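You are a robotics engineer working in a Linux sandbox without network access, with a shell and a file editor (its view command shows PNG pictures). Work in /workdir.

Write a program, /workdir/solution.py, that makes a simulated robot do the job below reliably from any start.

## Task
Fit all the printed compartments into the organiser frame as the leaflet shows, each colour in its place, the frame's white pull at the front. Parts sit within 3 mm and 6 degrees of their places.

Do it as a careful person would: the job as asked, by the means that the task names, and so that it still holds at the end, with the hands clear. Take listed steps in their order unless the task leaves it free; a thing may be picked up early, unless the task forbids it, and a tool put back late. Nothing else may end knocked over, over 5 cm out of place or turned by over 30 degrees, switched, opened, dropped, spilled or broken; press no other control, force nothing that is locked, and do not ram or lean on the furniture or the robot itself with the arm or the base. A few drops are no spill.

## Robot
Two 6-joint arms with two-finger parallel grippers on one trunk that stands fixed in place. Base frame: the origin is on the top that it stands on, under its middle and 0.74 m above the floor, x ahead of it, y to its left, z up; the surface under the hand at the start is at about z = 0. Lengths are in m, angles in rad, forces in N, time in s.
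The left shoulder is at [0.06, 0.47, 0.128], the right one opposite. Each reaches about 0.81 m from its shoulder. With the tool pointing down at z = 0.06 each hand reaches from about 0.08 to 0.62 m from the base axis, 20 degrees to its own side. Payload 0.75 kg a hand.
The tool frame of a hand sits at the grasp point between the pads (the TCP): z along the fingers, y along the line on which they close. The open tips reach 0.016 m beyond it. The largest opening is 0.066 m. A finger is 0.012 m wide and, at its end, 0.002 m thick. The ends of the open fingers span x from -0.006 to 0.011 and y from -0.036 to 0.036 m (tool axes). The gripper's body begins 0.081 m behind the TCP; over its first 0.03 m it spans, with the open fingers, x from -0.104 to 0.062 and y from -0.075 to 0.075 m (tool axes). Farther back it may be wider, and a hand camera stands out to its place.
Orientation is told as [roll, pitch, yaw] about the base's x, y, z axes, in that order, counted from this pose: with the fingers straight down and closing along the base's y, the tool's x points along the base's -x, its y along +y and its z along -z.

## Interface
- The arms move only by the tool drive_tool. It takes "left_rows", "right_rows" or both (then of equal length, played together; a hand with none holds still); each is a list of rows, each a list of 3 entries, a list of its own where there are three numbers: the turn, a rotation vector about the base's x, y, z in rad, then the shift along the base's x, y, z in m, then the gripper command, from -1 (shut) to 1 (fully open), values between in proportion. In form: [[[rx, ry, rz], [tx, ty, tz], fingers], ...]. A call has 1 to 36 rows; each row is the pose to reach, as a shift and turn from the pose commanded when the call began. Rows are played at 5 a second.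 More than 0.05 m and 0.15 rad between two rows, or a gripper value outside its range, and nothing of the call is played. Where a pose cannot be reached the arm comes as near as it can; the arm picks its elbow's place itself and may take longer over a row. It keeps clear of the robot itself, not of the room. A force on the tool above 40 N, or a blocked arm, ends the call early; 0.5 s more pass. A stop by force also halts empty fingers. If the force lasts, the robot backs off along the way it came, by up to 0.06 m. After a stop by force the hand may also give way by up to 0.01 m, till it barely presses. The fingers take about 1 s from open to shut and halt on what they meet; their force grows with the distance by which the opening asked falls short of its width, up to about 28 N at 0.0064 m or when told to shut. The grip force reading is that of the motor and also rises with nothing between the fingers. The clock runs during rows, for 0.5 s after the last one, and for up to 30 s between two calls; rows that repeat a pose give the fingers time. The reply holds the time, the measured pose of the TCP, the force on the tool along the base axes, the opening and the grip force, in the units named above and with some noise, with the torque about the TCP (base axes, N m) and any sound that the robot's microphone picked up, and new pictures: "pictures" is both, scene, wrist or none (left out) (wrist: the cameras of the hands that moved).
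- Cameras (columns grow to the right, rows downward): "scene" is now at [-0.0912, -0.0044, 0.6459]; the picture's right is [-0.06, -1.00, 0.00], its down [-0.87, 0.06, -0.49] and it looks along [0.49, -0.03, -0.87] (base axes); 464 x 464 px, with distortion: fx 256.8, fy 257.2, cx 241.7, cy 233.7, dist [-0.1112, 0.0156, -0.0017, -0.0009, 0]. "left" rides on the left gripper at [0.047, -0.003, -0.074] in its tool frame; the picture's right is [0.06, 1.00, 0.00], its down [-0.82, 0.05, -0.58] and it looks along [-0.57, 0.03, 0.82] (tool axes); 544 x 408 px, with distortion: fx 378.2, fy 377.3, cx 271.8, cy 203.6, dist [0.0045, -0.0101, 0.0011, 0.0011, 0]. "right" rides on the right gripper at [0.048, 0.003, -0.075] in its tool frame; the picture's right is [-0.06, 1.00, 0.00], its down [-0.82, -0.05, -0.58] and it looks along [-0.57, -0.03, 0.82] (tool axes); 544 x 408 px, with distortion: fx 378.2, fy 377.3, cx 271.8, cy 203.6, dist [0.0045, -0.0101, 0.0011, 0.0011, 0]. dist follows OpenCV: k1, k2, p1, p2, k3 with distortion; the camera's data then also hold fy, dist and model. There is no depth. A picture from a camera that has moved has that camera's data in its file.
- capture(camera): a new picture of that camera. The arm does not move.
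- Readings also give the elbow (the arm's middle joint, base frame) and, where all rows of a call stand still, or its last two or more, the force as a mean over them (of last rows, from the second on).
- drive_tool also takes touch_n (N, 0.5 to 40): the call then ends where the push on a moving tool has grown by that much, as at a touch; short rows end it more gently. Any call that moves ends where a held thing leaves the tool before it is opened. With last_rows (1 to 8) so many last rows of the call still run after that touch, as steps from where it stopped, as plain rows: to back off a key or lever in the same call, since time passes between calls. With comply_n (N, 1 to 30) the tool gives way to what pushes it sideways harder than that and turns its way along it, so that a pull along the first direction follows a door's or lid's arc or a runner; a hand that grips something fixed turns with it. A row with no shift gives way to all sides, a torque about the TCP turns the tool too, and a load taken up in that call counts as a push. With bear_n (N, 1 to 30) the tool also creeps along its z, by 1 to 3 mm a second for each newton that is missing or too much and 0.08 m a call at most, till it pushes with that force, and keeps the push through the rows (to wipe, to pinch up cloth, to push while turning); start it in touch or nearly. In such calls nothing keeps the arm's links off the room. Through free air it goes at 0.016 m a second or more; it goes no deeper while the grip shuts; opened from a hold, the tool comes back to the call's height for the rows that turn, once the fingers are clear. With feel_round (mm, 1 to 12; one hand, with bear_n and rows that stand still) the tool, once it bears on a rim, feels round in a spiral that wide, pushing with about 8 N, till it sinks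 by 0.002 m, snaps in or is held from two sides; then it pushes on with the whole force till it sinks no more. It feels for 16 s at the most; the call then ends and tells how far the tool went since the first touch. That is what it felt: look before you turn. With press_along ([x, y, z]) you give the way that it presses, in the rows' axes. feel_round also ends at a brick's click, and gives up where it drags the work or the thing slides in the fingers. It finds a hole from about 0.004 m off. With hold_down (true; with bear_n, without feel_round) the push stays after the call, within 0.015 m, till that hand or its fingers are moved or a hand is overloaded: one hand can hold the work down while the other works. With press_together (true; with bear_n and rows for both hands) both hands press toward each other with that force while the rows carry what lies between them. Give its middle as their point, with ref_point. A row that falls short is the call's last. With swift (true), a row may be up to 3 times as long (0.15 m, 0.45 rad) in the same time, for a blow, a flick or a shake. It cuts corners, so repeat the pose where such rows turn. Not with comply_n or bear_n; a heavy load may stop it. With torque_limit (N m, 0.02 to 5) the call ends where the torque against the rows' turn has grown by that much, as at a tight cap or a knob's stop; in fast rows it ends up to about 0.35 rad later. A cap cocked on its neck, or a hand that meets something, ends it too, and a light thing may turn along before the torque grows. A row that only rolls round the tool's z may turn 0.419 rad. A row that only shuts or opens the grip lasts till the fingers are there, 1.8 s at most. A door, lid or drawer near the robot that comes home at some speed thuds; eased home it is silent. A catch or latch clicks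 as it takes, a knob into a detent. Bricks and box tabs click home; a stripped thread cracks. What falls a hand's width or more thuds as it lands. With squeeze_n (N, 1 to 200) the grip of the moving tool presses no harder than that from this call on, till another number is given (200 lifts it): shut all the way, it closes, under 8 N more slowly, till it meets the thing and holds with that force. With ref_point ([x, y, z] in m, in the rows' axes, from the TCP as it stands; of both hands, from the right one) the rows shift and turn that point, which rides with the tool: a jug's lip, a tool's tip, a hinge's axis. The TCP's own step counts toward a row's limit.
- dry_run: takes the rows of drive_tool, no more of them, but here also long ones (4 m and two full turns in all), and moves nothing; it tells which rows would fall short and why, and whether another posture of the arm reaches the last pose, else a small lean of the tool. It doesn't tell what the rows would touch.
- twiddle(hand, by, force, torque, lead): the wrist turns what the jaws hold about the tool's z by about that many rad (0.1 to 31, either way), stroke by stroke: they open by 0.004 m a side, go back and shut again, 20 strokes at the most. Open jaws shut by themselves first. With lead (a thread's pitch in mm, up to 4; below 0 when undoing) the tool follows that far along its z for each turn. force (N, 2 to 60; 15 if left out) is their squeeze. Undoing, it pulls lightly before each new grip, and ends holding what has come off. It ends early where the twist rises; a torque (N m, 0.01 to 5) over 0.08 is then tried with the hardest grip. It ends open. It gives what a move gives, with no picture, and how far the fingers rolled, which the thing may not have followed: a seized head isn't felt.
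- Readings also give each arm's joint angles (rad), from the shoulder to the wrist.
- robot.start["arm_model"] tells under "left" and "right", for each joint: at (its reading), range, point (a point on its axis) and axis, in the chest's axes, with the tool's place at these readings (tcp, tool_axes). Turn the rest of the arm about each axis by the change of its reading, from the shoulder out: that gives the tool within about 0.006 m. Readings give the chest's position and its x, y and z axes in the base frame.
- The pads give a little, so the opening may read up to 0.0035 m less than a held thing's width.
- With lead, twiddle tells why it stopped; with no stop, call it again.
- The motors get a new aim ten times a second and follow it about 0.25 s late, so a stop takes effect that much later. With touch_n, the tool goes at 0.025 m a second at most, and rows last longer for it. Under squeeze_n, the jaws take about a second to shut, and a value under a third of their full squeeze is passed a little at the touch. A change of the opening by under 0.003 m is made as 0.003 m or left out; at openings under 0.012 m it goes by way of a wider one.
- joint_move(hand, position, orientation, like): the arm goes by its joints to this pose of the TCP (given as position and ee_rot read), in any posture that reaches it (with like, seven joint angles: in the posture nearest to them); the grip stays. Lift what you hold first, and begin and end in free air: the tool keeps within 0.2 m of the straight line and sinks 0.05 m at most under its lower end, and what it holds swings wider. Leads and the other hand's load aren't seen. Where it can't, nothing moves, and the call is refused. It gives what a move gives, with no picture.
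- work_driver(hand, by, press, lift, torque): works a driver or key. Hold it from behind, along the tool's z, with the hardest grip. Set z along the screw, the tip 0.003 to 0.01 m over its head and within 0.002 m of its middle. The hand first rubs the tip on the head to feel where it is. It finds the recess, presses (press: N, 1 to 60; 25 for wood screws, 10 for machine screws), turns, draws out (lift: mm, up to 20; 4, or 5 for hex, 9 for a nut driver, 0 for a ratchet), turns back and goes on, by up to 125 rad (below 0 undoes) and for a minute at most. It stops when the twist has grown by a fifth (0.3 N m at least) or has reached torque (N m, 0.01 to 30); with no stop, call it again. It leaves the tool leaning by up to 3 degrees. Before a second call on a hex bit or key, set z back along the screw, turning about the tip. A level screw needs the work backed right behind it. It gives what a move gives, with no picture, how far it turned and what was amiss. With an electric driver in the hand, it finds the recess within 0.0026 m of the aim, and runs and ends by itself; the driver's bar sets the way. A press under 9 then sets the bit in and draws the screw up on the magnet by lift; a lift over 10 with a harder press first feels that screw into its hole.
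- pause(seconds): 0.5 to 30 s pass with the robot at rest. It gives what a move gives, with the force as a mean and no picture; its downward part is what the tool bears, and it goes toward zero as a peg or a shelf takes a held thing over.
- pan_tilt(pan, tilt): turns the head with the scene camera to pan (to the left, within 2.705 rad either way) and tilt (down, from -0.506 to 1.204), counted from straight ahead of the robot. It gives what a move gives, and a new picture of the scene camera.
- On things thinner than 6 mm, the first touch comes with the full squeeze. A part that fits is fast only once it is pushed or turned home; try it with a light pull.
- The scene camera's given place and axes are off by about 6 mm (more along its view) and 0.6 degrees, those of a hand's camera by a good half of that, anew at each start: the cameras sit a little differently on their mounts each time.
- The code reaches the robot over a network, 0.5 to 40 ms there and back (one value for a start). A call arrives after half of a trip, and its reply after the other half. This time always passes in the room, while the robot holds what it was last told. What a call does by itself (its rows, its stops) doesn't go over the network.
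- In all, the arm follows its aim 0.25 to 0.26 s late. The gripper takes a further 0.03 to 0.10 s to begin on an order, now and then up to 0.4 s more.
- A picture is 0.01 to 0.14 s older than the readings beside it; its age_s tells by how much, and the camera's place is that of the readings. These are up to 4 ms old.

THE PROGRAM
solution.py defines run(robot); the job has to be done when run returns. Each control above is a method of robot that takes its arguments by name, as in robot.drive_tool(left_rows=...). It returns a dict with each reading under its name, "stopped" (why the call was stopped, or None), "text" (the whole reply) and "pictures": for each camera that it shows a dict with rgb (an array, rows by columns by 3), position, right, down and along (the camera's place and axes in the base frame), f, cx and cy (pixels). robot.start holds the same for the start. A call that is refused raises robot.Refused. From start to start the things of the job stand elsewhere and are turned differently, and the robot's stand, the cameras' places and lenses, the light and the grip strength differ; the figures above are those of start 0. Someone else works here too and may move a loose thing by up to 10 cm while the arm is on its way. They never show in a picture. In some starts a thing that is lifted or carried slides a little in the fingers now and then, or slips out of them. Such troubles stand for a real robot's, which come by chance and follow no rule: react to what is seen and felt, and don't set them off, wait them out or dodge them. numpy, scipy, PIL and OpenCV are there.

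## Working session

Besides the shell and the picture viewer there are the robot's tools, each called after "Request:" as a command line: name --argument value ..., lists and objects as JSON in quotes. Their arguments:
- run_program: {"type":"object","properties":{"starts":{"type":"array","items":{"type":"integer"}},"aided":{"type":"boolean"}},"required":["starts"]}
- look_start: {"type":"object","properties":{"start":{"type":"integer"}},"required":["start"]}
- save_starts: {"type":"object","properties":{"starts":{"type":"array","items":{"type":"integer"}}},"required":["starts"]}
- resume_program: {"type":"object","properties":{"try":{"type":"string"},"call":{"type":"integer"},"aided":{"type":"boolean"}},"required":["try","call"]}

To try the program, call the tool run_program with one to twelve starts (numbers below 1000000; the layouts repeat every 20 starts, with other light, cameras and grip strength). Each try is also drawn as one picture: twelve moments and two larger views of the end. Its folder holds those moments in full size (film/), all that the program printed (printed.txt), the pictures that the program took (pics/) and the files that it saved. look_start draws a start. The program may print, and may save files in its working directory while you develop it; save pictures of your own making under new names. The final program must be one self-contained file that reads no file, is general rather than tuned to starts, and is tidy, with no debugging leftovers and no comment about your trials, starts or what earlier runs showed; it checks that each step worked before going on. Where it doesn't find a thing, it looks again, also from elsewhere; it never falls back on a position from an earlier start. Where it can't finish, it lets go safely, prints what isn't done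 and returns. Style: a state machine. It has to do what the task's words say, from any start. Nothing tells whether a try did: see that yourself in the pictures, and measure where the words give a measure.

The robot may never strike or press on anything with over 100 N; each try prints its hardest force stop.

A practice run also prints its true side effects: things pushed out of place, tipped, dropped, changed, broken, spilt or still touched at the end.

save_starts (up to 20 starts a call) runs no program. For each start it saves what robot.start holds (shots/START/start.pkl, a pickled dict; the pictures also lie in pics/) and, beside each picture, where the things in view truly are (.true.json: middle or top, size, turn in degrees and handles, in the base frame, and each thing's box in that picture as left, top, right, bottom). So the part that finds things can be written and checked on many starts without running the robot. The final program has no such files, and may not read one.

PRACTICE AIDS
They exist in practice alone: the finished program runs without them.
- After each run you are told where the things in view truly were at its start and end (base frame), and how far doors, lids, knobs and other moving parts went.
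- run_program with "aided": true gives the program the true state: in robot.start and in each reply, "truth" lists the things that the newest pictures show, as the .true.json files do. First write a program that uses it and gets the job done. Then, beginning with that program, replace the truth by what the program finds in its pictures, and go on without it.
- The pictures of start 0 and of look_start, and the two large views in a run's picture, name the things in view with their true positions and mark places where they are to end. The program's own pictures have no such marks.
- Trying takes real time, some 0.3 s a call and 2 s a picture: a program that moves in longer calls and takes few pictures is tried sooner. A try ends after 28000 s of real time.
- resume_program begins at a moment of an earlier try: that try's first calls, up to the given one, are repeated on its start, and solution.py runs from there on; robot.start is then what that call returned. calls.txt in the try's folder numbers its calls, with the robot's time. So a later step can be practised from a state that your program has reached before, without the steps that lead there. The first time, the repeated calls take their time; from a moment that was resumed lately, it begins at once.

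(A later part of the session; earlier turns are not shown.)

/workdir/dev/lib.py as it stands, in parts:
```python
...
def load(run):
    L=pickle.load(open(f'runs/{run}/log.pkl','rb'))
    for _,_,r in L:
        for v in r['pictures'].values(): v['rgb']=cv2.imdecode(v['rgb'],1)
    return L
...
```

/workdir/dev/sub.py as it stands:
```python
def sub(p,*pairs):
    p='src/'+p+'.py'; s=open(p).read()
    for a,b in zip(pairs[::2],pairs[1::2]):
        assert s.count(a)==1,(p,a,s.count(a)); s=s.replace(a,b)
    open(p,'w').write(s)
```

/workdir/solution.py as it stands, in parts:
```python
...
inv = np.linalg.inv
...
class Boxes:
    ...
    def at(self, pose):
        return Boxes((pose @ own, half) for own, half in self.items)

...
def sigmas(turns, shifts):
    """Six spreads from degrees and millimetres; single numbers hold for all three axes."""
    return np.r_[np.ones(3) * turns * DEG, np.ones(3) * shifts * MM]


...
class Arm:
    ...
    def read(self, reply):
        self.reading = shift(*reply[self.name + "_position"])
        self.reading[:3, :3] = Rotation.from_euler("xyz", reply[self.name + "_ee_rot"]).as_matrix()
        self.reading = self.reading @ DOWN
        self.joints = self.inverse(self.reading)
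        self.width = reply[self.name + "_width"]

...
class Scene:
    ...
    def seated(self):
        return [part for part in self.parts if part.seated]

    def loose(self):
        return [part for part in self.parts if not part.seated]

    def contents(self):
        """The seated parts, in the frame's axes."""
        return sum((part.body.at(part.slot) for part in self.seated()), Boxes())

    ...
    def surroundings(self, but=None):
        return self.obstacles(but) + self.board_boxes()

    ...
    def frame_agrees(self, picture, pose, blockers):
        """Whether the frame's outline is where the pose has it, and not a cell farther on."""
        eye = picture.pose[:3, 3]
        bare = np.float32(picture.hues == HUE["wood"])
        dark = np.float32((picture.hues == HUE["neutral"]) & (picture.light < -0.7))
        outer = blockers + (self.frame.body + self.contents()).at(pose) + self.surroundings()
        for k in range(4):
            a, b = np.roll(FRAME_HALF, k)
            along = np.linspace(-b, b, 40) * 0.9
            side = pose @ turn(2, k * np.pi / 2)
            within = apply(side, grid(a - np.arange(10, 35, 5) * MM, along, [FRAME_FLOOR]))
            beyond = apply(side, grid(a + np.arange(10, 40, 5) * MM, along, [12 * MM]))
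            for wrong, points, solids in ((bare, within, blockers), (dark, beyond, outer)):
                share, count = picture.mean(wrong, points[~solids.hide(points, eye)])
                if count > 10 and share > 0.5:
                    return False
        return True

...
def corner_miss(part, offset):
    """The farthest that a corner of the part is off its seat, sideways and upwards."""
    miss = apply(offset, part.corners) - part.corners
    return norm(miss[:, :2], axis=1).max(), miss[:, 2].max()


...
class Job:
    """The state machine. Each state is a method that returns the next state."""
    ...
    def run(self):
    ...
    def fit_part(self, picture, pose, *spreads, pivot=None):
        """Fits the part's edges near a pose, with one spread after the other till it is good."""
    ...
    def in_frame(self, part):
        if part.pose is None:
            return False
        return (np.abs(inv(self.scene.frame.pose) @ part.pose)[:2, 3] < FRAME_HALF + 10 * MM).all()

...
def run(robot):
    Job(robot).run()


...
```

Request:
run_program --starts '[47,49,50,51,52,53,54,56]'

```text
start 47: the program ran to its end; ended at 489 s after 232 calls; force stops 0; side effects: none; picture: runs/019_start47/film.png
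truly, at the start (base frame, m): organiser frame middle [0.387, -0.065, 0.014], turned -96.0 degrees; corner compartment middle [0.472, 0.278, 0.028], turned -2.0 degrees; long compartment middle [0.477, -0.386, 0.028], turned -101.0 degrees; square compartment middle [0.287, -0.262, 0.028], turned -93.0 degrees; double compartment middle [0.474, 0.147, 0.028], turned -173.0 degrees; double compartment middle [0.384, -0.312, 0.028], turned -11.0 degrees; double compartment middle [0.288, 0.163, 0.028], turned -2.0 degrees; square compartment middle [0.37, 0.14, 0.028], turned -98.0 degrees; square compartment middle [0.27, -0.35, 0.028], turned -106.0 degrees; corner compartment middle [0.362, -0.426, 0.028], turned -101.0 degrees; square compartment middle [0.293, 0.303, 0.028], turned -88.0 degrees; square compartment middle [0.382, 0.234, 0.028], turned -110.0 degrees; parts board middle [0.374, -0.366, 0.005], turned -101.0 degrees; parts board middle [0.395, 0.219, 0.005], turned -92.0 degrees; leaflet middle [0.668, -0.082, 0.133], turned -89.0 degrees
truly, at the end (base frame, m): organiser frame middle [0.271, -0.047, 0.014], turned -93.0 degrees; corner compartment middle [0.326, 0.019, 0.027], turned -93.0 degrees; long compartment middle [0.342, -0.096, 0.027], turned -93.0 degrees; square compartment middle [0.212, 0.001, 0.027], turned -92.0 degrees; double compartment middle [0.278, -0.047, 0.027], turned 87.0 degrees; double compartment middle [0.296, -0.116, 0.027], turned 88.0 degrees; double compartment middle [0.237, 0.046, 0.027], turned 87.0 degrees; square compartment middle [0.257, -0.001, 0.027], turned -93.0 degrees; square compartment middle [0.252, -0.091, 0.027], turned -91.0 degrees; corner compartment middle [0.229, -0.112, 0.027],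 turned -92.0 degrees; square compartment middle [0.303, -0.004, 0.027], turned -93.0 degrees; square compartment middle [0.21, -0.044, 0.027], turned -93.0 degrees; parts board middle [0.374, -0.366, 0.005], turned -101.0 degrees; parts board middle [0.395, 0.219, 0.005], turned -92.0 degrees
l 1 2 3 1 1 2 2 1 1 1
grip: @150 the pink part is not where it was
r 1 1 2 1 2 2 2 1 3 1
ins 2 2 2 3 3 2 2 3 3
All compartments are fitted.
real 761 s

start 49: the program ran to its end; ended at 478 s after 234 calls; force stops 0; side effects: none; picture: runs/019_start49/film.png
truly, at the start (base frame, m): organiser frame middle [0.36, -0.008, 0.014], turned -98.0 degrees; corner compartment middle [0.47, 0.332, 0.028], turned 0.0 degrees; long compartment middle [0.476, -0.298, 0.028], turned -90.0 degrees; square compartment middle [0.265, -0.214, 0.028], turned -82.0 degrees; double compartment middle [0.474, 0.208, 0.028], turned -59.0 degrees; double compartment middle [0.37, -0.244, 0.028], turned 0.0 degrees; double compartment middle [0.29, 0.21, 0.028], turned 0.0 degrees; square compartment middle [0.373, 0.19, 0.028], turned -96.0 degrees; square compartment middle [0.266, -0.304, 0.028], turned -95.0 degrees; corner compartment middle [0.371, -0.361, 0.028], turned -90.0 degrees; square compartment middle [0.275, 0.356, 0.028], turned 70.0 degrees; square compartment middle [0.381, 0.318, 0.028], turned 176.0 degrees; parts board middle [0.371, -0.299, 0.005], turned -90.0 degrees; parts board middle [0.395, 0.27, 0.005], turned -90.0 degrees; leaflet middle [0.67, 0.007, 0.133], turned -90.0 degrees
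truly, at the end (base frame, m): organiser frame middle [0.283, -0.02, 0.014], turned -93.0 degrees; corner compartment middle [0.337, 0.045, 0.027], turned -93.0 degrees; long compartment middle [0.354, -0.069, 0.027], turned -93.0 degrees; square compartment middle [0.224, 0.028, 0.027], turned -93.0 degrees; double compartment middle [0.289, -0.021, 0.027], turned -93.0 degrees; double compartment middle [0.308, -0.09, 0.027], turned 87.0 degrees; double compartment middle [0.248, 0.072, 0.027], turned 87.0 degrees; square compartment middle [0.269, 0.025, 0.027], turned -93.0 degrees; square compartment middle [0.264, -0.064, 0.027], turned -93.0 degrees; corner compartment middle [0.24, -0.086, 0.027], turned -93.0 degrees; square compartment middle [0.313, 0.023, 0.027], turned -3.0 degrees; square compartment middle [0.221, -0.018, 0.027], turned 177.0 degrees; parts board middle [0.371, -0.299, 0.005], turned -90.0 degrees; parts board middle [0.395, 0.27, 0.005], turned -90.0 degrees
l 3 1 3 1 4 1 1 1 1 1
r ....d-s+@169 4 2 1 1 4 1 2 1 1
ins 2 2 2 3 3 2 2 3 2
All compartments are fitted.
real 720 s

start 50: the program ran to its end; ended at 594 s after 284 calls; force stops 0; side effects: none; picture: runs/019_start50/film.png
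truly, at the start (base frame, m): organiser frame middle [0.355, -0.081, 0.014], turned -87.0 degrees; corner compartment middle [0.411, 0.286, 0.028], turned 6.0 degrees; long compartment middle [0.443, -0.363, 0.028], turned -88.0 degrees; square compartment middle [0.23, -0.284, 0.028], turned -80.0 degrees; double compartment middle [0.45, 0.128, 0.028], turned -60.0 degrees; double compartment middle [0.336, -0.311, 0.028], turned 2.0 degrees; double compartment middle [0.246, 0.145, 0.028], turned 6.0 degrees; square compartment middle [0.33, 0.134, 0.028], turned -90.0 degrees; square compartment middle [0.233, -0.374, 0.028], turned -93.0 degrees; corner compartment middle [0.34, -0.428, 0.028], turned -88.0 degrees; square compartment middle [0.23, 0.284, 0.028], turned -80.0 degrees; square compartment middle [0.312, 0.243, 0.028], turned -74.0 degrees; parts board middle [0.338, -0.366, 0.005], turned -88.0 degrees; parts board middle [0.343, 0.216, 0.005], turned -84.0 degrees; leaflet middle [0.625, -0.065, 0.133], turned -90.0 degrees
truly, at the end (base frame, m): organiser frame middle [0.287, -0.074, 0.014], turned -90.0 degrees; corner compartment middle [0.337, -0.006, 0.027], turned -90.0 degrees; long compartment middle [0.361, -0.119, 0.027], turned -90.0 degrees; square compartment middle [0.226, -0.03, 0.027], turned -90.0 degrees; double compartment middle [0.294, -0.075, 0.027], turned -89.0 degrees; double compartment middle [0.317, -0.142, 0.027], turned 90.0 degrees; double compartment middle [0.248, 0.016, 0.027], turned 90.0 degrees; square compartment middle [0.271, -0.03, 0.027], turned -90.0 degrees; square compartment middle [0.271, -0.119, 0.027], turned -89.0 degrees; corner compartment middle [0.248, -0.142, 0.027], turned -90.0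 degrees; square compartment middle [0.316, -0.029, 0.027], turned -90.0 degrees; square compartment middle [0.226, -0.074, 0.027], turned -89.0 degrees; parts board middle [0.338, -0.366, 0.005], turned -88.0 degrees; parts board middle [0.343, 0.216, 0.005], turned -84.0 degrees
lower: @65 the frame is not where it was
l ....d-s+@94 4 2 .d-s+@115 4 2 1 3 4 2
r 3 2 2 4 1 1 1 4 4 ....d-s+@262
ins 2 2 2 4 2 3 3 4 3 3
All compartments are fitted.
real 912 s

start 51: the program ran to its end; ended at 503 s after 242 calls; force stops 0; side effects: none; picture: runs/019_start51/film.png
truly, at the start (base frame, m): organiser frame middle [0.373, 0.064, 0.014], turned -87.0 degrees; corner compartment middle [0.448, 0.434, 0.028], turned 5.0 degrees; long compartment middle [0.482, -0.208, 0.028], turned -87.0 degrees; square compartment middle [0.286, -0.148, 0.028], turned 149.0 degrees; double compartment middle [0.457, 0.296, 0.028], turned 50.0 degrees; double compartment middle [0.374, -0.158, 0.028], turned 3.0 degrees; double compartment middle [0.28, 0.296, 0.028], turned 5.0 degrees; square compartment middle [0.364, 0.284, 0.028], turned -91.0 degrees; square compartment middle [0.272, -0.223, 0.028], turned -92.0 degrees; corner compartment middle [0.38, -0.275, 0.028], turned -87.0 degrees; square compartment middle [0.267, 0.435, 0.028], turned -81.0 degrees; square compartment middle [0.348, 0.393, 0.028], turned -75.0 degrees; parts board middle [0.377, -0.213, 0.005], turned -87.0 degrees; parts board middle [0.379, 0.365, 0.005], turned -85.0 degrees; leaflet middle [0.667, 0.079, 0.133], turned -91.0 degrees
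truly, at the end (base frame, m): organiser frame middle [0.293, 0.053, 0.014], turned -87.0 degrees; corner compartment middle [0.34, 0.123, 0.027], turned -87.0 degrees; long compartment middle [0.369, 0.012, 0.027], turned -87.0 degrees; square compartment middle [0.228, 0.094, 0.027], turned -177.0 degrees; double compartment middle [0.299, 0.053, 0.027], turned -88.0 degrees; double compartment middle [0.325, -0.013, 0.027], turned 93.0 degrees; double compartment middle [0.248, 0.141, 0.027], turned 93.0 degrees; square compartment middle [0.274, 0.097, 0.027], turned -87.0 degrees; square compartment middle [0.279, 0.007, 0.027], turned -86.0 degrees; corner compartment middle [0.258, -0.017, 0.027], turned -87.0 degrees; square compartment middle [0.318, 0.099, 0.027], turned -177.0 degrees; square compartment middle [0.231, 0.049, 0.027], turned -87.0 degrees; parts board middle [0.379, 0.365, 0.005], turned -85.0 degrees; parts board middle [0.377, -0.213, 0.005], turned -87.0 degrees
slide_frame: @9 the frame is not where it was
l 1 2 1 1 2 1 2 1 2 1
r 2 4 2 1 2 1 2 4 1 2
ins 3 3 8 4 3 3 2 2 2
All compartments are fitted.
real 771 s

start 52: the program ran to its end; ended at 510 s after 251 calls; force stops 0; side effects: none; picture: runs/019_start52/film.png
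truly, at the start (base frame, m): organiser frame middle [0.411, 0.087, 0.014], turned -91.0 degrees; corner compartment middle [0.484, 0.438, 0.028], turned 1.0 degrees; long compartment middle [0.477, -0.2, 0.028], turned -89.0 degrees; square compartment middle [0.266, -0.118, 0.028], turned -81.0 degrees; double compartment middle [0.484, 0.318, 0.028], turned -161.0 degrees; double compartment middle [0.371, -0.147, 0.028], turned 1.0 degrees; double compartment middle [0.307, 0.296, 0.028], turned 18.0 degrees; square compartment middle [0.39, 0.295, 0.028], turned -95.0 degrees; square compartment middle [0.267, -0.208, 0.028], turned -94.0 degrees; corner compartment middle [0.373, -0.264, 0.028], turned -89.0 degrees; square compartment middle [0.289, 0.424, 0.028], turned 95.0 degrees; square compartment middle [0.382, 0.405, 0.028], turned -79.0 degrees; parts board middle [0.372, -0.202, 0.005], turned -89.0 degrees; parts board middle [0.41, 0.375, 0.005], turned -89.0 degrees; leaflet middle [0.67, 0.01, 0.133], turned -88.0 degrees
truly, at the end (base frame, m): organiser frame middle [0.266, 0.06, 0.014], turned -89.0 degrees; corner compartment middle [0.316, 0.129, 0.027], turned -89.0 degrees; long compartment middle [0.341, 0.016, 0.027], turned -89.0 degrees; square compartment middle [0.204, 0.103, 0.027], turned -88.0 degrees; double compartment middle [0.273, 0.06, 0.027], turned 91.0 degrees; double compartment middle [0.297, -0.007, 0.027], turned 91.0 degrees; double compartment middle [0.225, 0.149, 0.027], turned 91.0 degrees; square compartment middle [0.249, 0.104, 0.027], turned -178.0 degrees; square compartment middle [0.252, 0.015, 0.027], turned -89.0 degrees; corner compartment middle [0.229, -0.009, 0.027], turned -89.0 degrees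; square compartment middle [0.294, 0.106, 0.027], turned 1.0 degrees; square compartment middle [0.206, 0.059, 0.027], turned -89.0 degrees; parts board middle [0.41, 0.375, 0.005], turned -89.0 degrees; parts board middle [0.372, -0.202, 0.005], turned -89.0 degrees
l 2 1 2 1 4 1 1 2 1 2
r ..d-s-s+@172 4 2 1 1 ...d-s-s-.d-s-s+@200 4 3 1 1
ins 2 2 3 2 2 3 3 2 3
All compartments are fitted.
real 788 s

start 53: the program ran to its end; ended at 475 s after 232 calls; force stops 0; side effects: none; picture: runs/019_start53/film.png
truly, at the start (base frame, m): organiser frame middle [0.347, 0.036, 0.014], turned -100.0 degrees; corner compartment middle [0.43, 0.385, 0.028], turned 2.0 degrees; long compartment middle [0.429, -0.305, 0.028], turned -102.0 degrees; square compartment middle [0.242, -0.165, 0.028], turned 2.0 degrees; double compartment middle [0.444, 0.243, 0.028], turned -88.0 degrees; double compartment middle [0.317, -0.229, 0.028], turned 173.0 degrees; double compartment middle [0.254, 0.258, 0.028], turned 2.0 degrees; square compartment middle [0.354, 0.223, 0.028], turned 11.0 degrees; square compartment middle [0.222, -0.265, 0.028], turned -107.0 degrees; corner compartment middle [0.313, -0.343, 0.028], turned -102.0 degrees; square compartment middle [0.249, 0.397, 0.028], turned -84.0 degrees; square compartment middle [0.337, 0.363, 0.028], turned 170.0 degrees; parts board middle [0.326, -0.283, 0.005], turned -102.0 degrees; parts board middle [0.357, 0.321, 0.005], turned -88.0 degrees; leaflet middle [0.625, 0.035, 0.133], turned -90.0 degrees
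truly, at the end (base frame, m): organiser frame middle [0.282, 0.008, 0.014], turned -87.0 degrees; corner compartment middle [0.329, 0.079, 0.027], turned -87.0 degrees; long compartment middle [0.357, -0.033, 0.027], turned -87.0 degrees; square compartment middle [0.218, 0.05, 0.027], turned 3.0 degrees; double compartment middle [0.288, 0.009, 0.027], turned -87.0 degrees; double compartment middle [0.314, -0.057, 0.027], turned -87.0 degrees; double compartment middle [0.238, 0.097, 0.027], turned 92.0 degrees; square compartment middle [0.263, 0.052, 0.027], turned 3.0 degrees; square compartment middle [0.268, -0.037, 0.027], turned -87.0 degrees; corner compartment middle [0.247, -0.06, 0.027], turned -87.0 degrees; square compartment middle [0.308, 0.055, 0.027], turned -87.0 degrees; square compartment middle [0.22, 0.005, 0.027], turned -177.0 degrees; parts board middle [0.357, 0.321, 0.005], turned -88.0 degrees; parts board middle [0.326, -0.283, 0.005], turned -102.0 degrees
grip: @65 the yellow part is not where it was
l 3 2 1 1 1 1 1 2 2 1
r 1 1 4 1 1 1 2 2 2 2
ins 2 2 2 2 2 2 3 3 3
All compartments are fitted.
real 748 s

start 54: the program ran to its end; ended at 519 s after 247 calls; force stops 0; side effects: none; picture: runs/019_start54/film.png
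truly, at the start (base frame, m): organiser frame middle [0.366, 0.031, 0.014], turned -94.0 degrees; corner compartment middle [0.407, 0.388, 0.028], turned 5.0 degrees; long compartment middle [0.451, -0.261, 0.028], turned -93.0 degrees; square compartment middle [0.246, -0.165, 0.028], turned -85.0 degrees; double compartment middle [0.429, 0.247, 0.028], turned -85.0 degrees; double compartment middle [0.349, -0.2, 0.028], turned -3.0 degrees; double compartment middle [0.238, 0.252, 0.028], turned 5.0 degrees; square compartment middle [0.303, 0.237, 0.028], turned -149.0 degrees; square compartment middle [0.241, -0.255, 0.028], turned -98.0 degrees; corner compartment middle [0.343, -0.317, 0.028], turned -93.0 degrees; square compartment middle [0.224, 0.379, 0.028], turned 62.0 degrees; square compartment middle [0.307, 0.348, 0.028], turned -75.0 degrees; parts board middle [0.347, -0.255, 0.005], turned -93.0 degrees; parts board middle [0.337, 0.32, 0.005], turned -85.0 degrees; leaflet middle [0.626, -0.004, 0.133], turned -91.0 degrees
truly, at the end (base frame, m): organiser frame middle [0.272, 0.008, 0.014], turned -87.0 degrees; corner compartment middle [0.32, 0.079, 0.027], turned -87.0 degrees; long compartment middle [0.347, -0.033, 0.027], turned -87.0 degrees; square compartment middle [0.207, 0.05, 0.027], turned -87.0 degrees; double compartment middle [0.277, 0.009, 0.027], turned -88.0 degrees; double compartment middle [0.304, -0.057, 0.027], turned 93.0 degrees; double compartment middle [0.228, 0.097, 0.027], turned 93.0 degrees; square compartment middle [0.253, 0.052, 0.027], turned 93.0 degrees; square compartment middle [0.258, -0.037, 0.027], turned -86.0 degrees; corner compartment middle [0.236, -0.061, 0.027], turned -87.0 degrees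; square compartment middle [0.298, 0.055, 0.027], turned 3.0 degrees; square compartment middle [0.211, 0.005, 0.027], turned -87.0 degrees; parts board middle [0.337, 0.32, 0.005], turned -85.0 degrees; parts board middle [0.347, -0.255, 0.005], turned -93.0 degrees
carry: @35 the left arm stopped: stopped in row 10 (left hand): the hel
l 4 2 1 1 1 2 1 1 1 1
r 3 2 2 2 ..d-s+@198 2 3 2 4 2
ins 2 2 3 2 2 3 2 2 3
All compartments are fitted.
real 814 s

start 56: the program ran to its end; ended at 533 s after 259 calls; force stops 0; side effects: none; picture: runs/019_start56/film.png
truly, at the start (base frame, m): organiser frame middle [0.411, -0.02, 0.014], turned -100.0 degrees; corner compartment middle [0.456, 0.369, 0.028], turned 100.0 degrees; long compartment middle [0.487, -0.31, 0.028], turned -81.0 degrees; square compartment middle [0.288, -0.267, 0.028], turned 82.0 degrees; double compartment middle [0.49, 0.204, 0.028], turned -85.0 degrees; double compartment middle [0.375, -0.273, 0.028], turned 9.0 degrees; double compartment middle [0.299, 0.206, 0.028], turned 5.0 degrees; square compartment middle [0.366, 0.201, 0.028], turned -115.0 degrees; square compartment middle [0.281, -0.349, 0.028], turned -86.0 degrees; corner compartment middle [0.393, -0.414, 0.028], turned -169.0 degrees; square compartment middle [0.285, 0.346, 0.028], turned -81.0 degrees; square compartment middle [0.367, 0.303, 0.028], turned -75.0 degrees; parts board middle [0.384, -0.327, 0.005], turned -81.0 degrees; parts board middle [0.397, 0.276, 0.005], turned -85.0 degrees; leaflet middle [0.675, -0.015, 0.133], turned -90.0 degrees
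truly, at the end (base frame, m): organiser frame middle [0.304, -0.02, 0.014], turned -95.0 degrees; corner compartment middle [0.362, 0.043, 0.027], turned -95.0 degrees; long compartment middle [0.373, -0.071, 0.027], turned -96.0 degrees; square compartment middle [0.248, 0.031, 0.027], turned 84.0 degrees; double compartment middle [0.311, -0.021, 0.027], turned -95.0 degrees; double compartment middle [0.327, -0.09, 0.027], turned 85.0 degrees; double compartment middle [0.274, 0.074, 0.027], turned 85.0 degrees; square compartment middle [0.293, 0.026, 0.027], turned 175.0 degrees; square compartment middle [0.283, -0.063, 0.027], turned -5.0 degrees; corner compartment middle [0.259, -0.084, 0.027], turned -96.0 degrees; square compartment middle [0.337, 0.022, 0.027], turned -96.0 degrees; square compartment middle [0.243, -0.015, 0.027], turned -95.0 degrees; parts board middle [0.384, -0.327, 0.005], turned -81.0 degrees; parts board middle [0.398, 0.276, 0.005], turned -85.0 degrees
l 1 2 .d-s+@91 1 2 1 2 1 1 1
r 2 .d-s-s-.d-s-s-..d-s-s+@183 2 4 2 4 2 1 2 2
ins 2 2 2 3 2 2 2 2 3
All compartments are fitted.
real 836 s
```

```bash
cd /workdir && ls runs/019_start51; (HOOK="hook_rep" timeout 570 python dev/replay.py 019_start51 60 8,9 5 2>&1 | grep -v "fit_part\|search" | cut -c1-140 | sed -n '1,22p;60,110p') 
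```

```text
calls.txt
film
film.png
log.pkl
pics
printed.txt
solution.py
   [6] fit calibrate n126 sup 0.98 cnt 109 [-0.1  0.2 -0.1  3.7  1.   0.6] spread 0.13 0.21
   [6] fit calibrate n126 sup 0.98 cnt 109 [-0.1  0.2 -0.1  3.7  1.  -7.4] spread 0.13 0.22
   [6] fit calibrate n126 sup 0.98 cnt 109 [-0.1  0.2 -0.1  3.8  6.9  0.6] spread 0.13 0.21
   [6] fit calibrate n126 sup 0.67 cnt 78 [ 0.   0.1 -0.4  3.2  6.  -4.7] spread 0.20 0.34
   [6] fit calibrate n126 sup 0.97 cnt 109 [-0.1  0.2 -0.1  3.7 -5.   0.6] spread 0.13 0.21
   [6] fit calibrate n126 sup 0.97 cnt 109 [-0.1  0.2 -0.1  3.7 -5.  -7.4] spread 0.13 0.22
   [6] fit calibrate n126 sup 0.27 cnt 33 [ 0.   0.1 -0.   4.3 -2.2  5. ] spread 0.72 1.50
   [6] fit calibrate n126 sup 0.60 cnt 72 [ 0.2  0.  -0.7  8.3 -1.  -2. ] spread 0.20 0.54
   [6] fit calibrate n126 sup 0.41 cnt 46 [ 0.1  0.1 -0.1  8.6  0.2 -0.5] spread 0.33 0.73
   [6] fit calibrate n126 sup 0.44 cnt 55 [-0.2  0.3  0.2  4.8  3.5  4.2] spread 0.25 0.53
   [6] fit calibrate n126 sup 0.48 cnt 51 [-0.   0.2  0.1  8.9 -4.6 -4.3] spread 0.23 0.48
   [6] fit calibrate n126 sup 0.63 cnt 74 [-0.2  0.2  0.4  8.5 -3.4 -3.3] spread 0.19 0.41
   [6] fit calibrate n126 sup 0.98 cnt 109 [-0.1  0.2 -0.1 -2.2  1.   0.7] spread 0.13 0.20
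   [6] fit calibrate n126 sup 0.97 cnt 109 [-0.1  0.2 -0.1 -2.3  1.  -7.3] spread 0.13 0.21
   [6] fit calibrate n126 sup 0.97 cnt 109 [-0.1  0.2 -0.1 -2.2  6.9  0.6] spread 0.13 0.20
   [6] fit calibrate n126 sup 0.97 cnt 109 [-0.1  0.2 -0.1 -2.2  6.9 -7.3] spread 0.13 0.21
   [6] fit calibrate n126 sup 0.97 cnt 109 [-0.1  0.2 -0.1 -2.3 -5.   0.7] spread 0.13 0.20
   [6] fit calibrate n126 sup 0.97 cnt 109 [-0.1  0.2 -0.1 -2.3 -5.  -7.3] spread 0.13 0.21
   [7] fit find_frame n2308 sup 0.61 cnt 762 [-0.  -0.   2.8 -2.5  4.4 -0. ] spread 0.10 0.66
   [7] fit find_boards n374 sup 0.71 cnt 249 [-0.   0.   0.8 -5.1 -0.7 -0. ] spread 0.13 0.73
   [7] fit find_boards n374 sup 0.88 cnt 273 [ 0.   0.   0.1 -4.   2.6 -0. ] spread 0.11 0.68
[8] travel l at [315. 137. 148.] err [ 0.4  0.6 -0.   0.8  2.3 -6.6] w65.9
   [31] fit sight_frame n2308 sup 0.74 cnt 139 [ 0.1 -0.3 -0.1 -1.3 -0.2  0.2] spread 0.12 0.34
[33] release r at [369.   7.  98.] err [-0.4  0.5 -0.  -0.3 -0.3 -2.5] w53.7
   [33] fit sight_frame n2308 sup 0.76 cnt 328 [ 0.  -0.  -0.   0.4 -0.4 -0.2] spread 0.09 0.18
[34] park r at [ 268. -458.  212.] err [-1.6 -1.1  0.7 -1.8  2.2 12.1] w53.7
[35] travel l at [205.  76. 149.] err [ 1.1  0.2  0.   0.9  1.  -5.4] w65.9
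   [35] fit overlook_frame n2616 sup 0.70 cnt 795 [-0.3  0.  -0.7 -0.2  1.1 -0.2] spread 0.06 0.07
   [35] fit overlook_frame n2616 sup 0.70 cnt 795 [ 0. -0.  0. -0. -0.  0.] spread 0.06 0.07
   [35] fit sight_frame n2616 sup 0.70 cnt 795 [ 0.  0. -0.  0. -0. -0.] spread 0.06 0.17
[36] travel l at [376. 419. 144.] err [-1.1 -0.1  0.1  0.2  0.   2.5] w65.9
[37] grip l at [462. 448.  77.] err [ 0.   0.2 -0.3 -1.8  0.9 -2.2] w65.9
[38] grip l at [462. 446.  52.] err [ 0.1  0.   0.1 -1.  -1.5  1.4] w65.9
[40] travel l at [354.  97. 119.] err [-0.1  1.2 -0.1 -2.2 -1.3 -2.4] w42.9
   [40] fit sight_frame n2616 sup 0.72 cnt 192 [-0.4 -0.  -0.3 -0.4 -0.4 -0.3] spread 0.13 0.38
[41] ease l at [361. 103.  93.] err [ 0.1 -0.3  0.3  4.4  2.3  0.2] w42.9
   [41] fit sight_frame n2616 sup 0.73 cnt 207 [0.1 0.1 0.3 0.  0.1 0.6] spread 0.10 0.23
[42] ease l at [355. 100.  93.] err [-0.3  0.1  0.  -1.9 -0.2 -0. ] w42.9
   [42] fit sight_frame n2616 sup 0.75 cnt 216 [-0.1 -0.1  0.1 -0.4  0.3 -0.1] spread 0.10 0.26
[43] entered l at [356. 100.  75.] err [ 0.2  0.2 -0.1 -0.1 -0.3  1. ] w42.9
[44] lower l at [357.  97.  49.] err [ 0.2 -0.1 -0.3  0.5 -0.5  3.1] w42.9
   [44] fit sight_frame n2616 sup 0.77 cnt 152 [ 0.4 -0.2 -0.1 -0.2 -0.5  0. ] spread 0.08 0.13
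[46] release l at [357.  98. 100.] err [ 0.3  0.3 -0.5  0.4 -0.2 -0.3] w53.7
   [46] fit sight_frame n2616 sup 0.73 cnt 396 [-0.2  0.2 -0.1  0.2  0.5 -0.1] spread 0.06 0.13
[47] park l at [268. 457. 208.] err [ 1.3 -0.3  0.1 -2.3 -3.4  8.3] w53.7
[48] travel r at [ 324. -163.  137.] err [-0.8  0.4  0.1 -0.3 -0.3 -5. ] w65.6
[49] grip r at [ 380. -165.   77.] err [ 0.3  0.  -0.5  0.7 -1.7 -1.8] w65.6
[50] grip r at [ 378. -164.   49.] err [ 0.   0.2  0.1 -1.4 -1.2  0.4] w65.6
[52] travel r at [327. -16. 116.] err [-0.4  2.1  0.4 -0.2  0.6 -3.6] w42.7
   [52] fit sight_frame n2924 sup 0.79 cnt 322 [-0.1  0.4  0.   0.8  0.4  0.8] spread 0.06 0.15
[53] ease r at [327. -18.  92.] err [-0.3 -0.5 -0.1  2.3 -0.9 -0.1] w42.7
   [53] fit sight_frame n2924 sup 0.77 cnt 316 [-0.1 -0.   0.  -0.2  0.3  0. ] spread 0.05 0.11
[54] ease r at [323. -17.  89.] err [ 0.2  0.3 -0.2 -1.5 -0.5 -2.9] w42.7
   [54] fit sight_frame n2924 sup 0.76 cnt 320 [ 0.   0.  -0.   0.2 -0.3 -0.1] spread 0.05 0.11
[55] entered r at [326. -17.  78.] err [-0.1 -0.2  0.2  0.8 -0.6  5. ] w42.7
   [56] fit sight_frame n2924 sup 0.75 cnt 299 [ 0.  -0.   0.  -0.2  0.4 -0. ] spread 0.05 0.10
[57] insert r at [327. -17.  94.] err [-0.4 -0.2  0.3  2.4 -0.7  1.8] w42.7
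[58] ease r at [327. -16.  95.] err [ 0.  -0.4  0.2  2.   0.5  3.4] w42.7
   [58] fit sight_frame n2924 sup 0.77 cnt 312 [ 0.1  0.  -0.   0.3 -0.2 -0.1] spread 0.06 0.12
[59] ease r at [325. -16.  90.] err [ 0.   0.3 -0.3 -0.7  0.  -1.9] w42.7
   [59] fit sight_frame n2924 sup 0.77 cnt 322 [-0.  -0.1  0.1  0.2  0.2  0.2] spread 0.05 0.11
[60] entered r at [326. -17.  76.] err [-0.2 -0.1  0.4  1.  -0.9  2.6] w42.7
end
[array([-0. , -0.1, -0.2, -3.4,  0.4,  3.8]), array([ 0. ,  0.1,  0.3, -1.7, -0.2,  3.6])] [array([1.4, 0. ], dtype=float32), array([5.2, 0.
```

```bash
cd /workdir && cp dev/a.png dev/b.png; (HOOK="hook_rep hook_off" timeout 570 python dev/replay.py 019_start50 68 63,65 60 2>&1 | grep -v "search" | cut -c1-140 | head -50) 
```

```text
[60] travel l at [293. -82. 117.] err [ 0.2  0.3 -0.2 -0.8 -1.8 -1.9] w42.7
   [60] fit fit_part n220 sup 0.81 cnt 87 [-0.2  0.4 -0.2  0.6  0.  -1. ] spread 0.60 0.11
   [60] fit sight_frame n3144 sup 0.61 cnt 147 [ 0.9 -0.9  0.2 -1.3 -2.6 -0.4] spread 0.10 0.19
      [60] OFFSET [-0.8 -0.9 -0.2 -0.2  0.1 71.7] yaw of slot -90 tool 180
[61] ease l at [291. -79.  84.] err [ 0.3  0.1  0.2  2.5  1.7 -4.8] w42.7
   [61] fit fit_part n220 sup 0.80 cnt 85 [-0.2 -0.2 -0.1 -0.   0.   0. ] spread 0.62 0.11
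   [61] fit fit_part n220 sup 0.79 cnt 85 [-0.5 -0.2 -0.2 -0.   0.1  0.1] spread 0.62 0.11
   [61] fit sight_frame n3144 sup 0.58 cnt 105 [-0.3  0.1  0.3  0.2  0.6 -0.4] spread 0.11 0.16
      [61] OFFSET [-0.1  0.4 -0.1 -4.3 -0.8 39.6] yaw of slot -90 tool 180
[62] ease l at [288. -80.  89.] err [-0.  -0.  -0.2  0.   0.1  0.7] w42.7
   [62] fit fit_part n220 sup 0.80 cnt 86 [-0.1 -0.1 -0.  -0.   0.   0. ] spread 0.61 0.11
   [62] fit fit_part n220 sup 0.80 cnt 86 [-0.3 -0.1 -0.1 -0.   0.1  0. ] spread 0.61 0.11
   [62] fit sight_frame n3144 sup 0.62 cnt 113 [-1.1  0.6 -0.4  0.2  2.8  0.1] spread 0.13 0.20
      [62] OFFSET [ 0.6  1.   0.1 -1.  -2.8 44.4] yaw of slot -90 tool 179
[63] ease l at [290. -76.  88.] err [ 0.2 -0.   0.1  1.6  0.7 -1. ] w42.7
   [63] fit fit_part n220 sup 0.80 cnt 85 [-0.1  0.1 -0.   0.   0.  -0. ] spread 0.62 0.11
   [63] fit fit_part n220 sup 0.80 cnt 85 [-0.2  0.1 -0.1  0.   0.  -0. ] spread 0.62 0.11
   [63] fit sight_frame n3144 sup 0.62 cnt 115 [-0.1  0.1  0.1  0.1  0.4 -0.2] spread 0.13 0.20
      [63] OFFSET [ 0.2  0.2 -0.  -3.5 -1.4 43.2] yaw of slot -90 tool 180
[64] entered l at [288. -75.  72.] err [-0.  -0.2  0.2 -1.1  0.4  2. ] w42.7
[65] lower l at [291. -80.  68.] err [-0.6 -0.1  0.1 -1.3 -1.   4.9] w42.7
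   [65] fit fit_part n220 sup 0.81 cnt 87 [ 0.  0.  0.  0.  0. -0.] spread 0.63 0.11
   [65] fit sight_frame n3144 sup 0.62 cnt 106 [-0.  -0.1  0.   0.1  0.2  0.4] spread 0.10 0.14
   [65] fit sight_frame n3144 sup 0.62 cnt 105 [-0.  -0.1  0.   0.1  0.2  0.4] spread 0.10 0.15
lower: @65 the frame is not where it was
[67] park l at [268. 458. 221.] err [ 2.3  1.4  0.9 -1.6 -2.3 20.5] w42.7
   [68] fit find_frame n3144 sup 0.65 cnt 923 [-0.   0.   0.3 -5.3 -8.2 -0. ] spread 0.08 0.57
end
[array([ 0. , -0.5,  0.1, -3.3,  1.7, -1.6]), array([-0. ,  0. , -0. , -1.3, -0.6, -1. ])] [array([-11.6,  -2.4], dtype=float32), array([-25
```

View /workdir/dev/a.png

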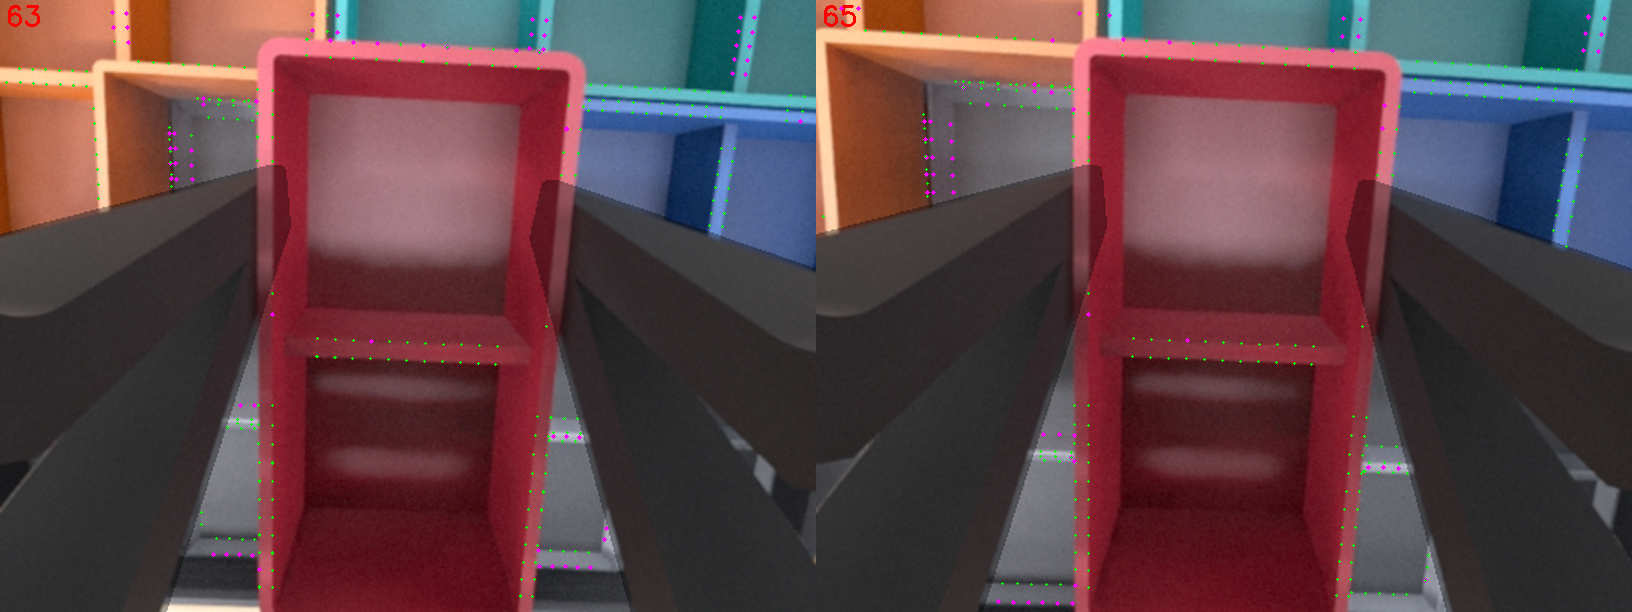

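View /workdir/dev/b.png

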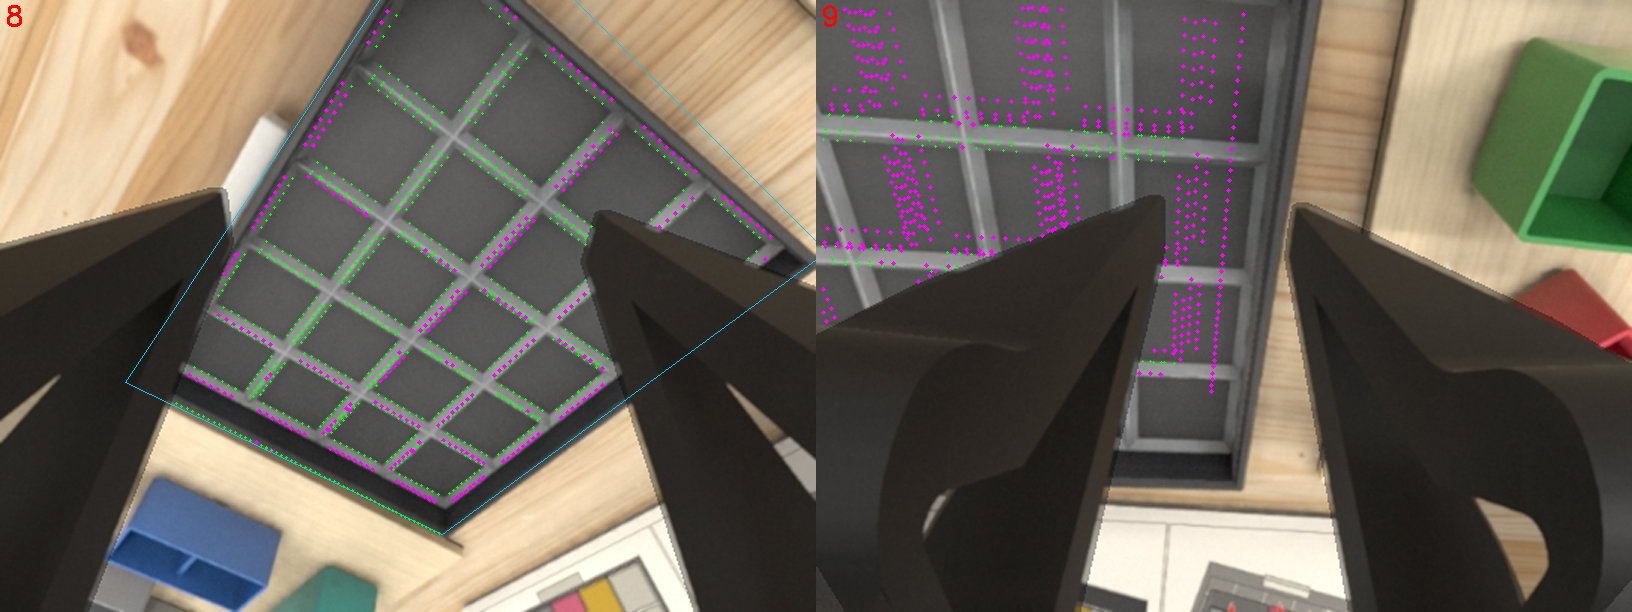

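```bash
cd /workdir && python - <<'EOF'
exec(open('dev/sub.py').read())
sub('e_scene','''        outer = blockers + (self.frame.body + self.contents()).at(pose) + self.surroundings()
''','''        inner = blockers + self.contents().at(pose)
        outer = inner + self.frame.body.at(pose) + self.surroundings()
''','((bare, within, blockers), (dark, beyond, outer))','((bare, within, inner), (dark, beyond, outer))')
EOF
cat > dev/own.py <<'EOF'
# usage: own.py RUN hookfile : replays a run with its own solution.py
import sys,pickle,cv2
RUN=sys.argv[1]
src=open(f'runs/{RUN}/solution.py').read().split('# ---- DEV LOGGING')[0]
exec(compile(src,'sol','exec'))
np.set_printoptions(linewidth=200,suppress=True,precision=1)
L=pickle.load(open(f'runs/{RUN}/log.pkl','rb'))
class End(Exception): pass
def un(r):
    return {**r,'pictures':{k:{**v,'rgb':cv2.imdecode(v['rgb'],1)} for k,v in r['pictures'].items()}}
class Fake:
    class Refused(Exception): pass
    def __init__(s): s.start=un(L[0][2]); s.k=0
    log=property(lambda s: range(s.k+1))
    def __getattr__(s,name):
        def call(**kw):
            s.k+=1
            if s.k>=len(L): raise End('end')
            n,k0,r=L[s.k]
            if n!=name or {k for k in kw if 'rows' in k}!={k for k in k0 if 'rows' in k} or kw.get('pictures')!=k0.get('pictures'): raise End(f'diverged at {s.k}')
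            return un(r)
        return call
robot=Fake(); say=print
def print(*a,**k): pass
exec(open(sys.argv[2]).read())
try: Job(robot).run()
except End as e: say(RUN,e)
EOF
cat > dev/h_doubt.py <<'EOF'
_of=Job.overlook_frame
def overlook_frame(self,arm):
    pic=_of(self,arm); keep=self.part; out=[]
    busy=any(self.in_frame(p) for p in self.scene.loose())
    for part in self.scene.seated():
        self.part,part.seated=part,False
        slot=arm.frame@part.slot
        pose,fit=self.fit_part(pic,slot,sigmas(1,1.5))
        part.seated=True
        m=min(max(corner_miss(part,inv(slot)@pose@s)) for s in part.symmetries)
        out.append((part.colour,round(float(fit.support),2),int(fit.count),round(m*1000,1)))
    self.part=keep
    say(repr((RUN,robot.k,busy,out)))
    return pic
Job.overlook_frame=overlook_frame
EOF
export OMP_NUM_THREADS=1 OPENBLAS_NUM_THREADS=1; ls runs | grep -E "^01[5689]" | (time xargs -P2 -I{} python dev/own.py {} dev/h_doubt.py) > dev/doubt.txt 2>&1; tail -3 dev/doubt.txt
```

```text
Still running in the background as job /tmp/bash_jobs.1000/8cd6706a4791 (pid 5862).
```

```bash
cd /workdir && grep -v "^(" dev/doubt.txt | head; python - <<'EOF'
import numpy as np
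R=[eval(l.replace('np.float64','')) for l in open('dev/doubt.txt') if l.startswith('(')]
n=0;S=[];M=[]
for run,k,busy,out in R:
    for c,s,cnt,m in out:
        if not busy:
            n+=1
            if cnt: S.append(s);M.append(m)
        if cnt and (s<=0.6 or m>=2.2) : print(run,k,busy,c,s,cnt,m) if not busy else None
print(len(R),n,np.percentile(S,[0,1,5,50]),np.percentile(M,[50,95,99,100]))
EOF
```

```text
real	18m9.312s
user	35m14.560s
sys	0m22.607s
015_start30 30 False teal 0.72 157 3.2
015_start35 165 False orange 0.73 143 2.2
015_start35 165 False red 0.93 82 2.5
015_start35 165 False pink 0.51 33 1.2
015_start35 177 False pink 0.5 31 0.9
015_start35 177 False grey 0.8 115 2.2
015_start36 157 False red 0.89 79 2.4
015_start39 277 False teal 0.77 144 2.4
015_start39 375 False red 0.88 77 2.2
015_start39 375 False yellow 0.75 49 2.3
015_start39 375 False green 0.61 40 2.8
015_start39 375 False yellow 0.57 37 1.9
016_start39 191 False green 0.75 41 2.2
016_start39 191 False pink 0.7 46 2.6
016_start39 191 False yellow 0.6 39 1.8
016_start4 78 False teal 0.77 129 2.2
016_start4 164 False yellow 0.87 47 2.2
018_start2 192 False red 0.89 79 2.2
018_start2 192 False yellow 0.58 38 1.2
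018_start3 191 False grey 0.95 100 2.3
018_start45 40 False teal 0.78 171 2.4
018_start48 150 False red 0.89 129 2.2
018_start47 223 False green 0.25 16 2.2
018_start47 236 False green 0.38 24 4.0
019_start50 30 False teal 0.71 156 2.6
295 796 [0.25   0.6195 0.71   0.89  ] [1.  1.9 2.4 4. ]
```

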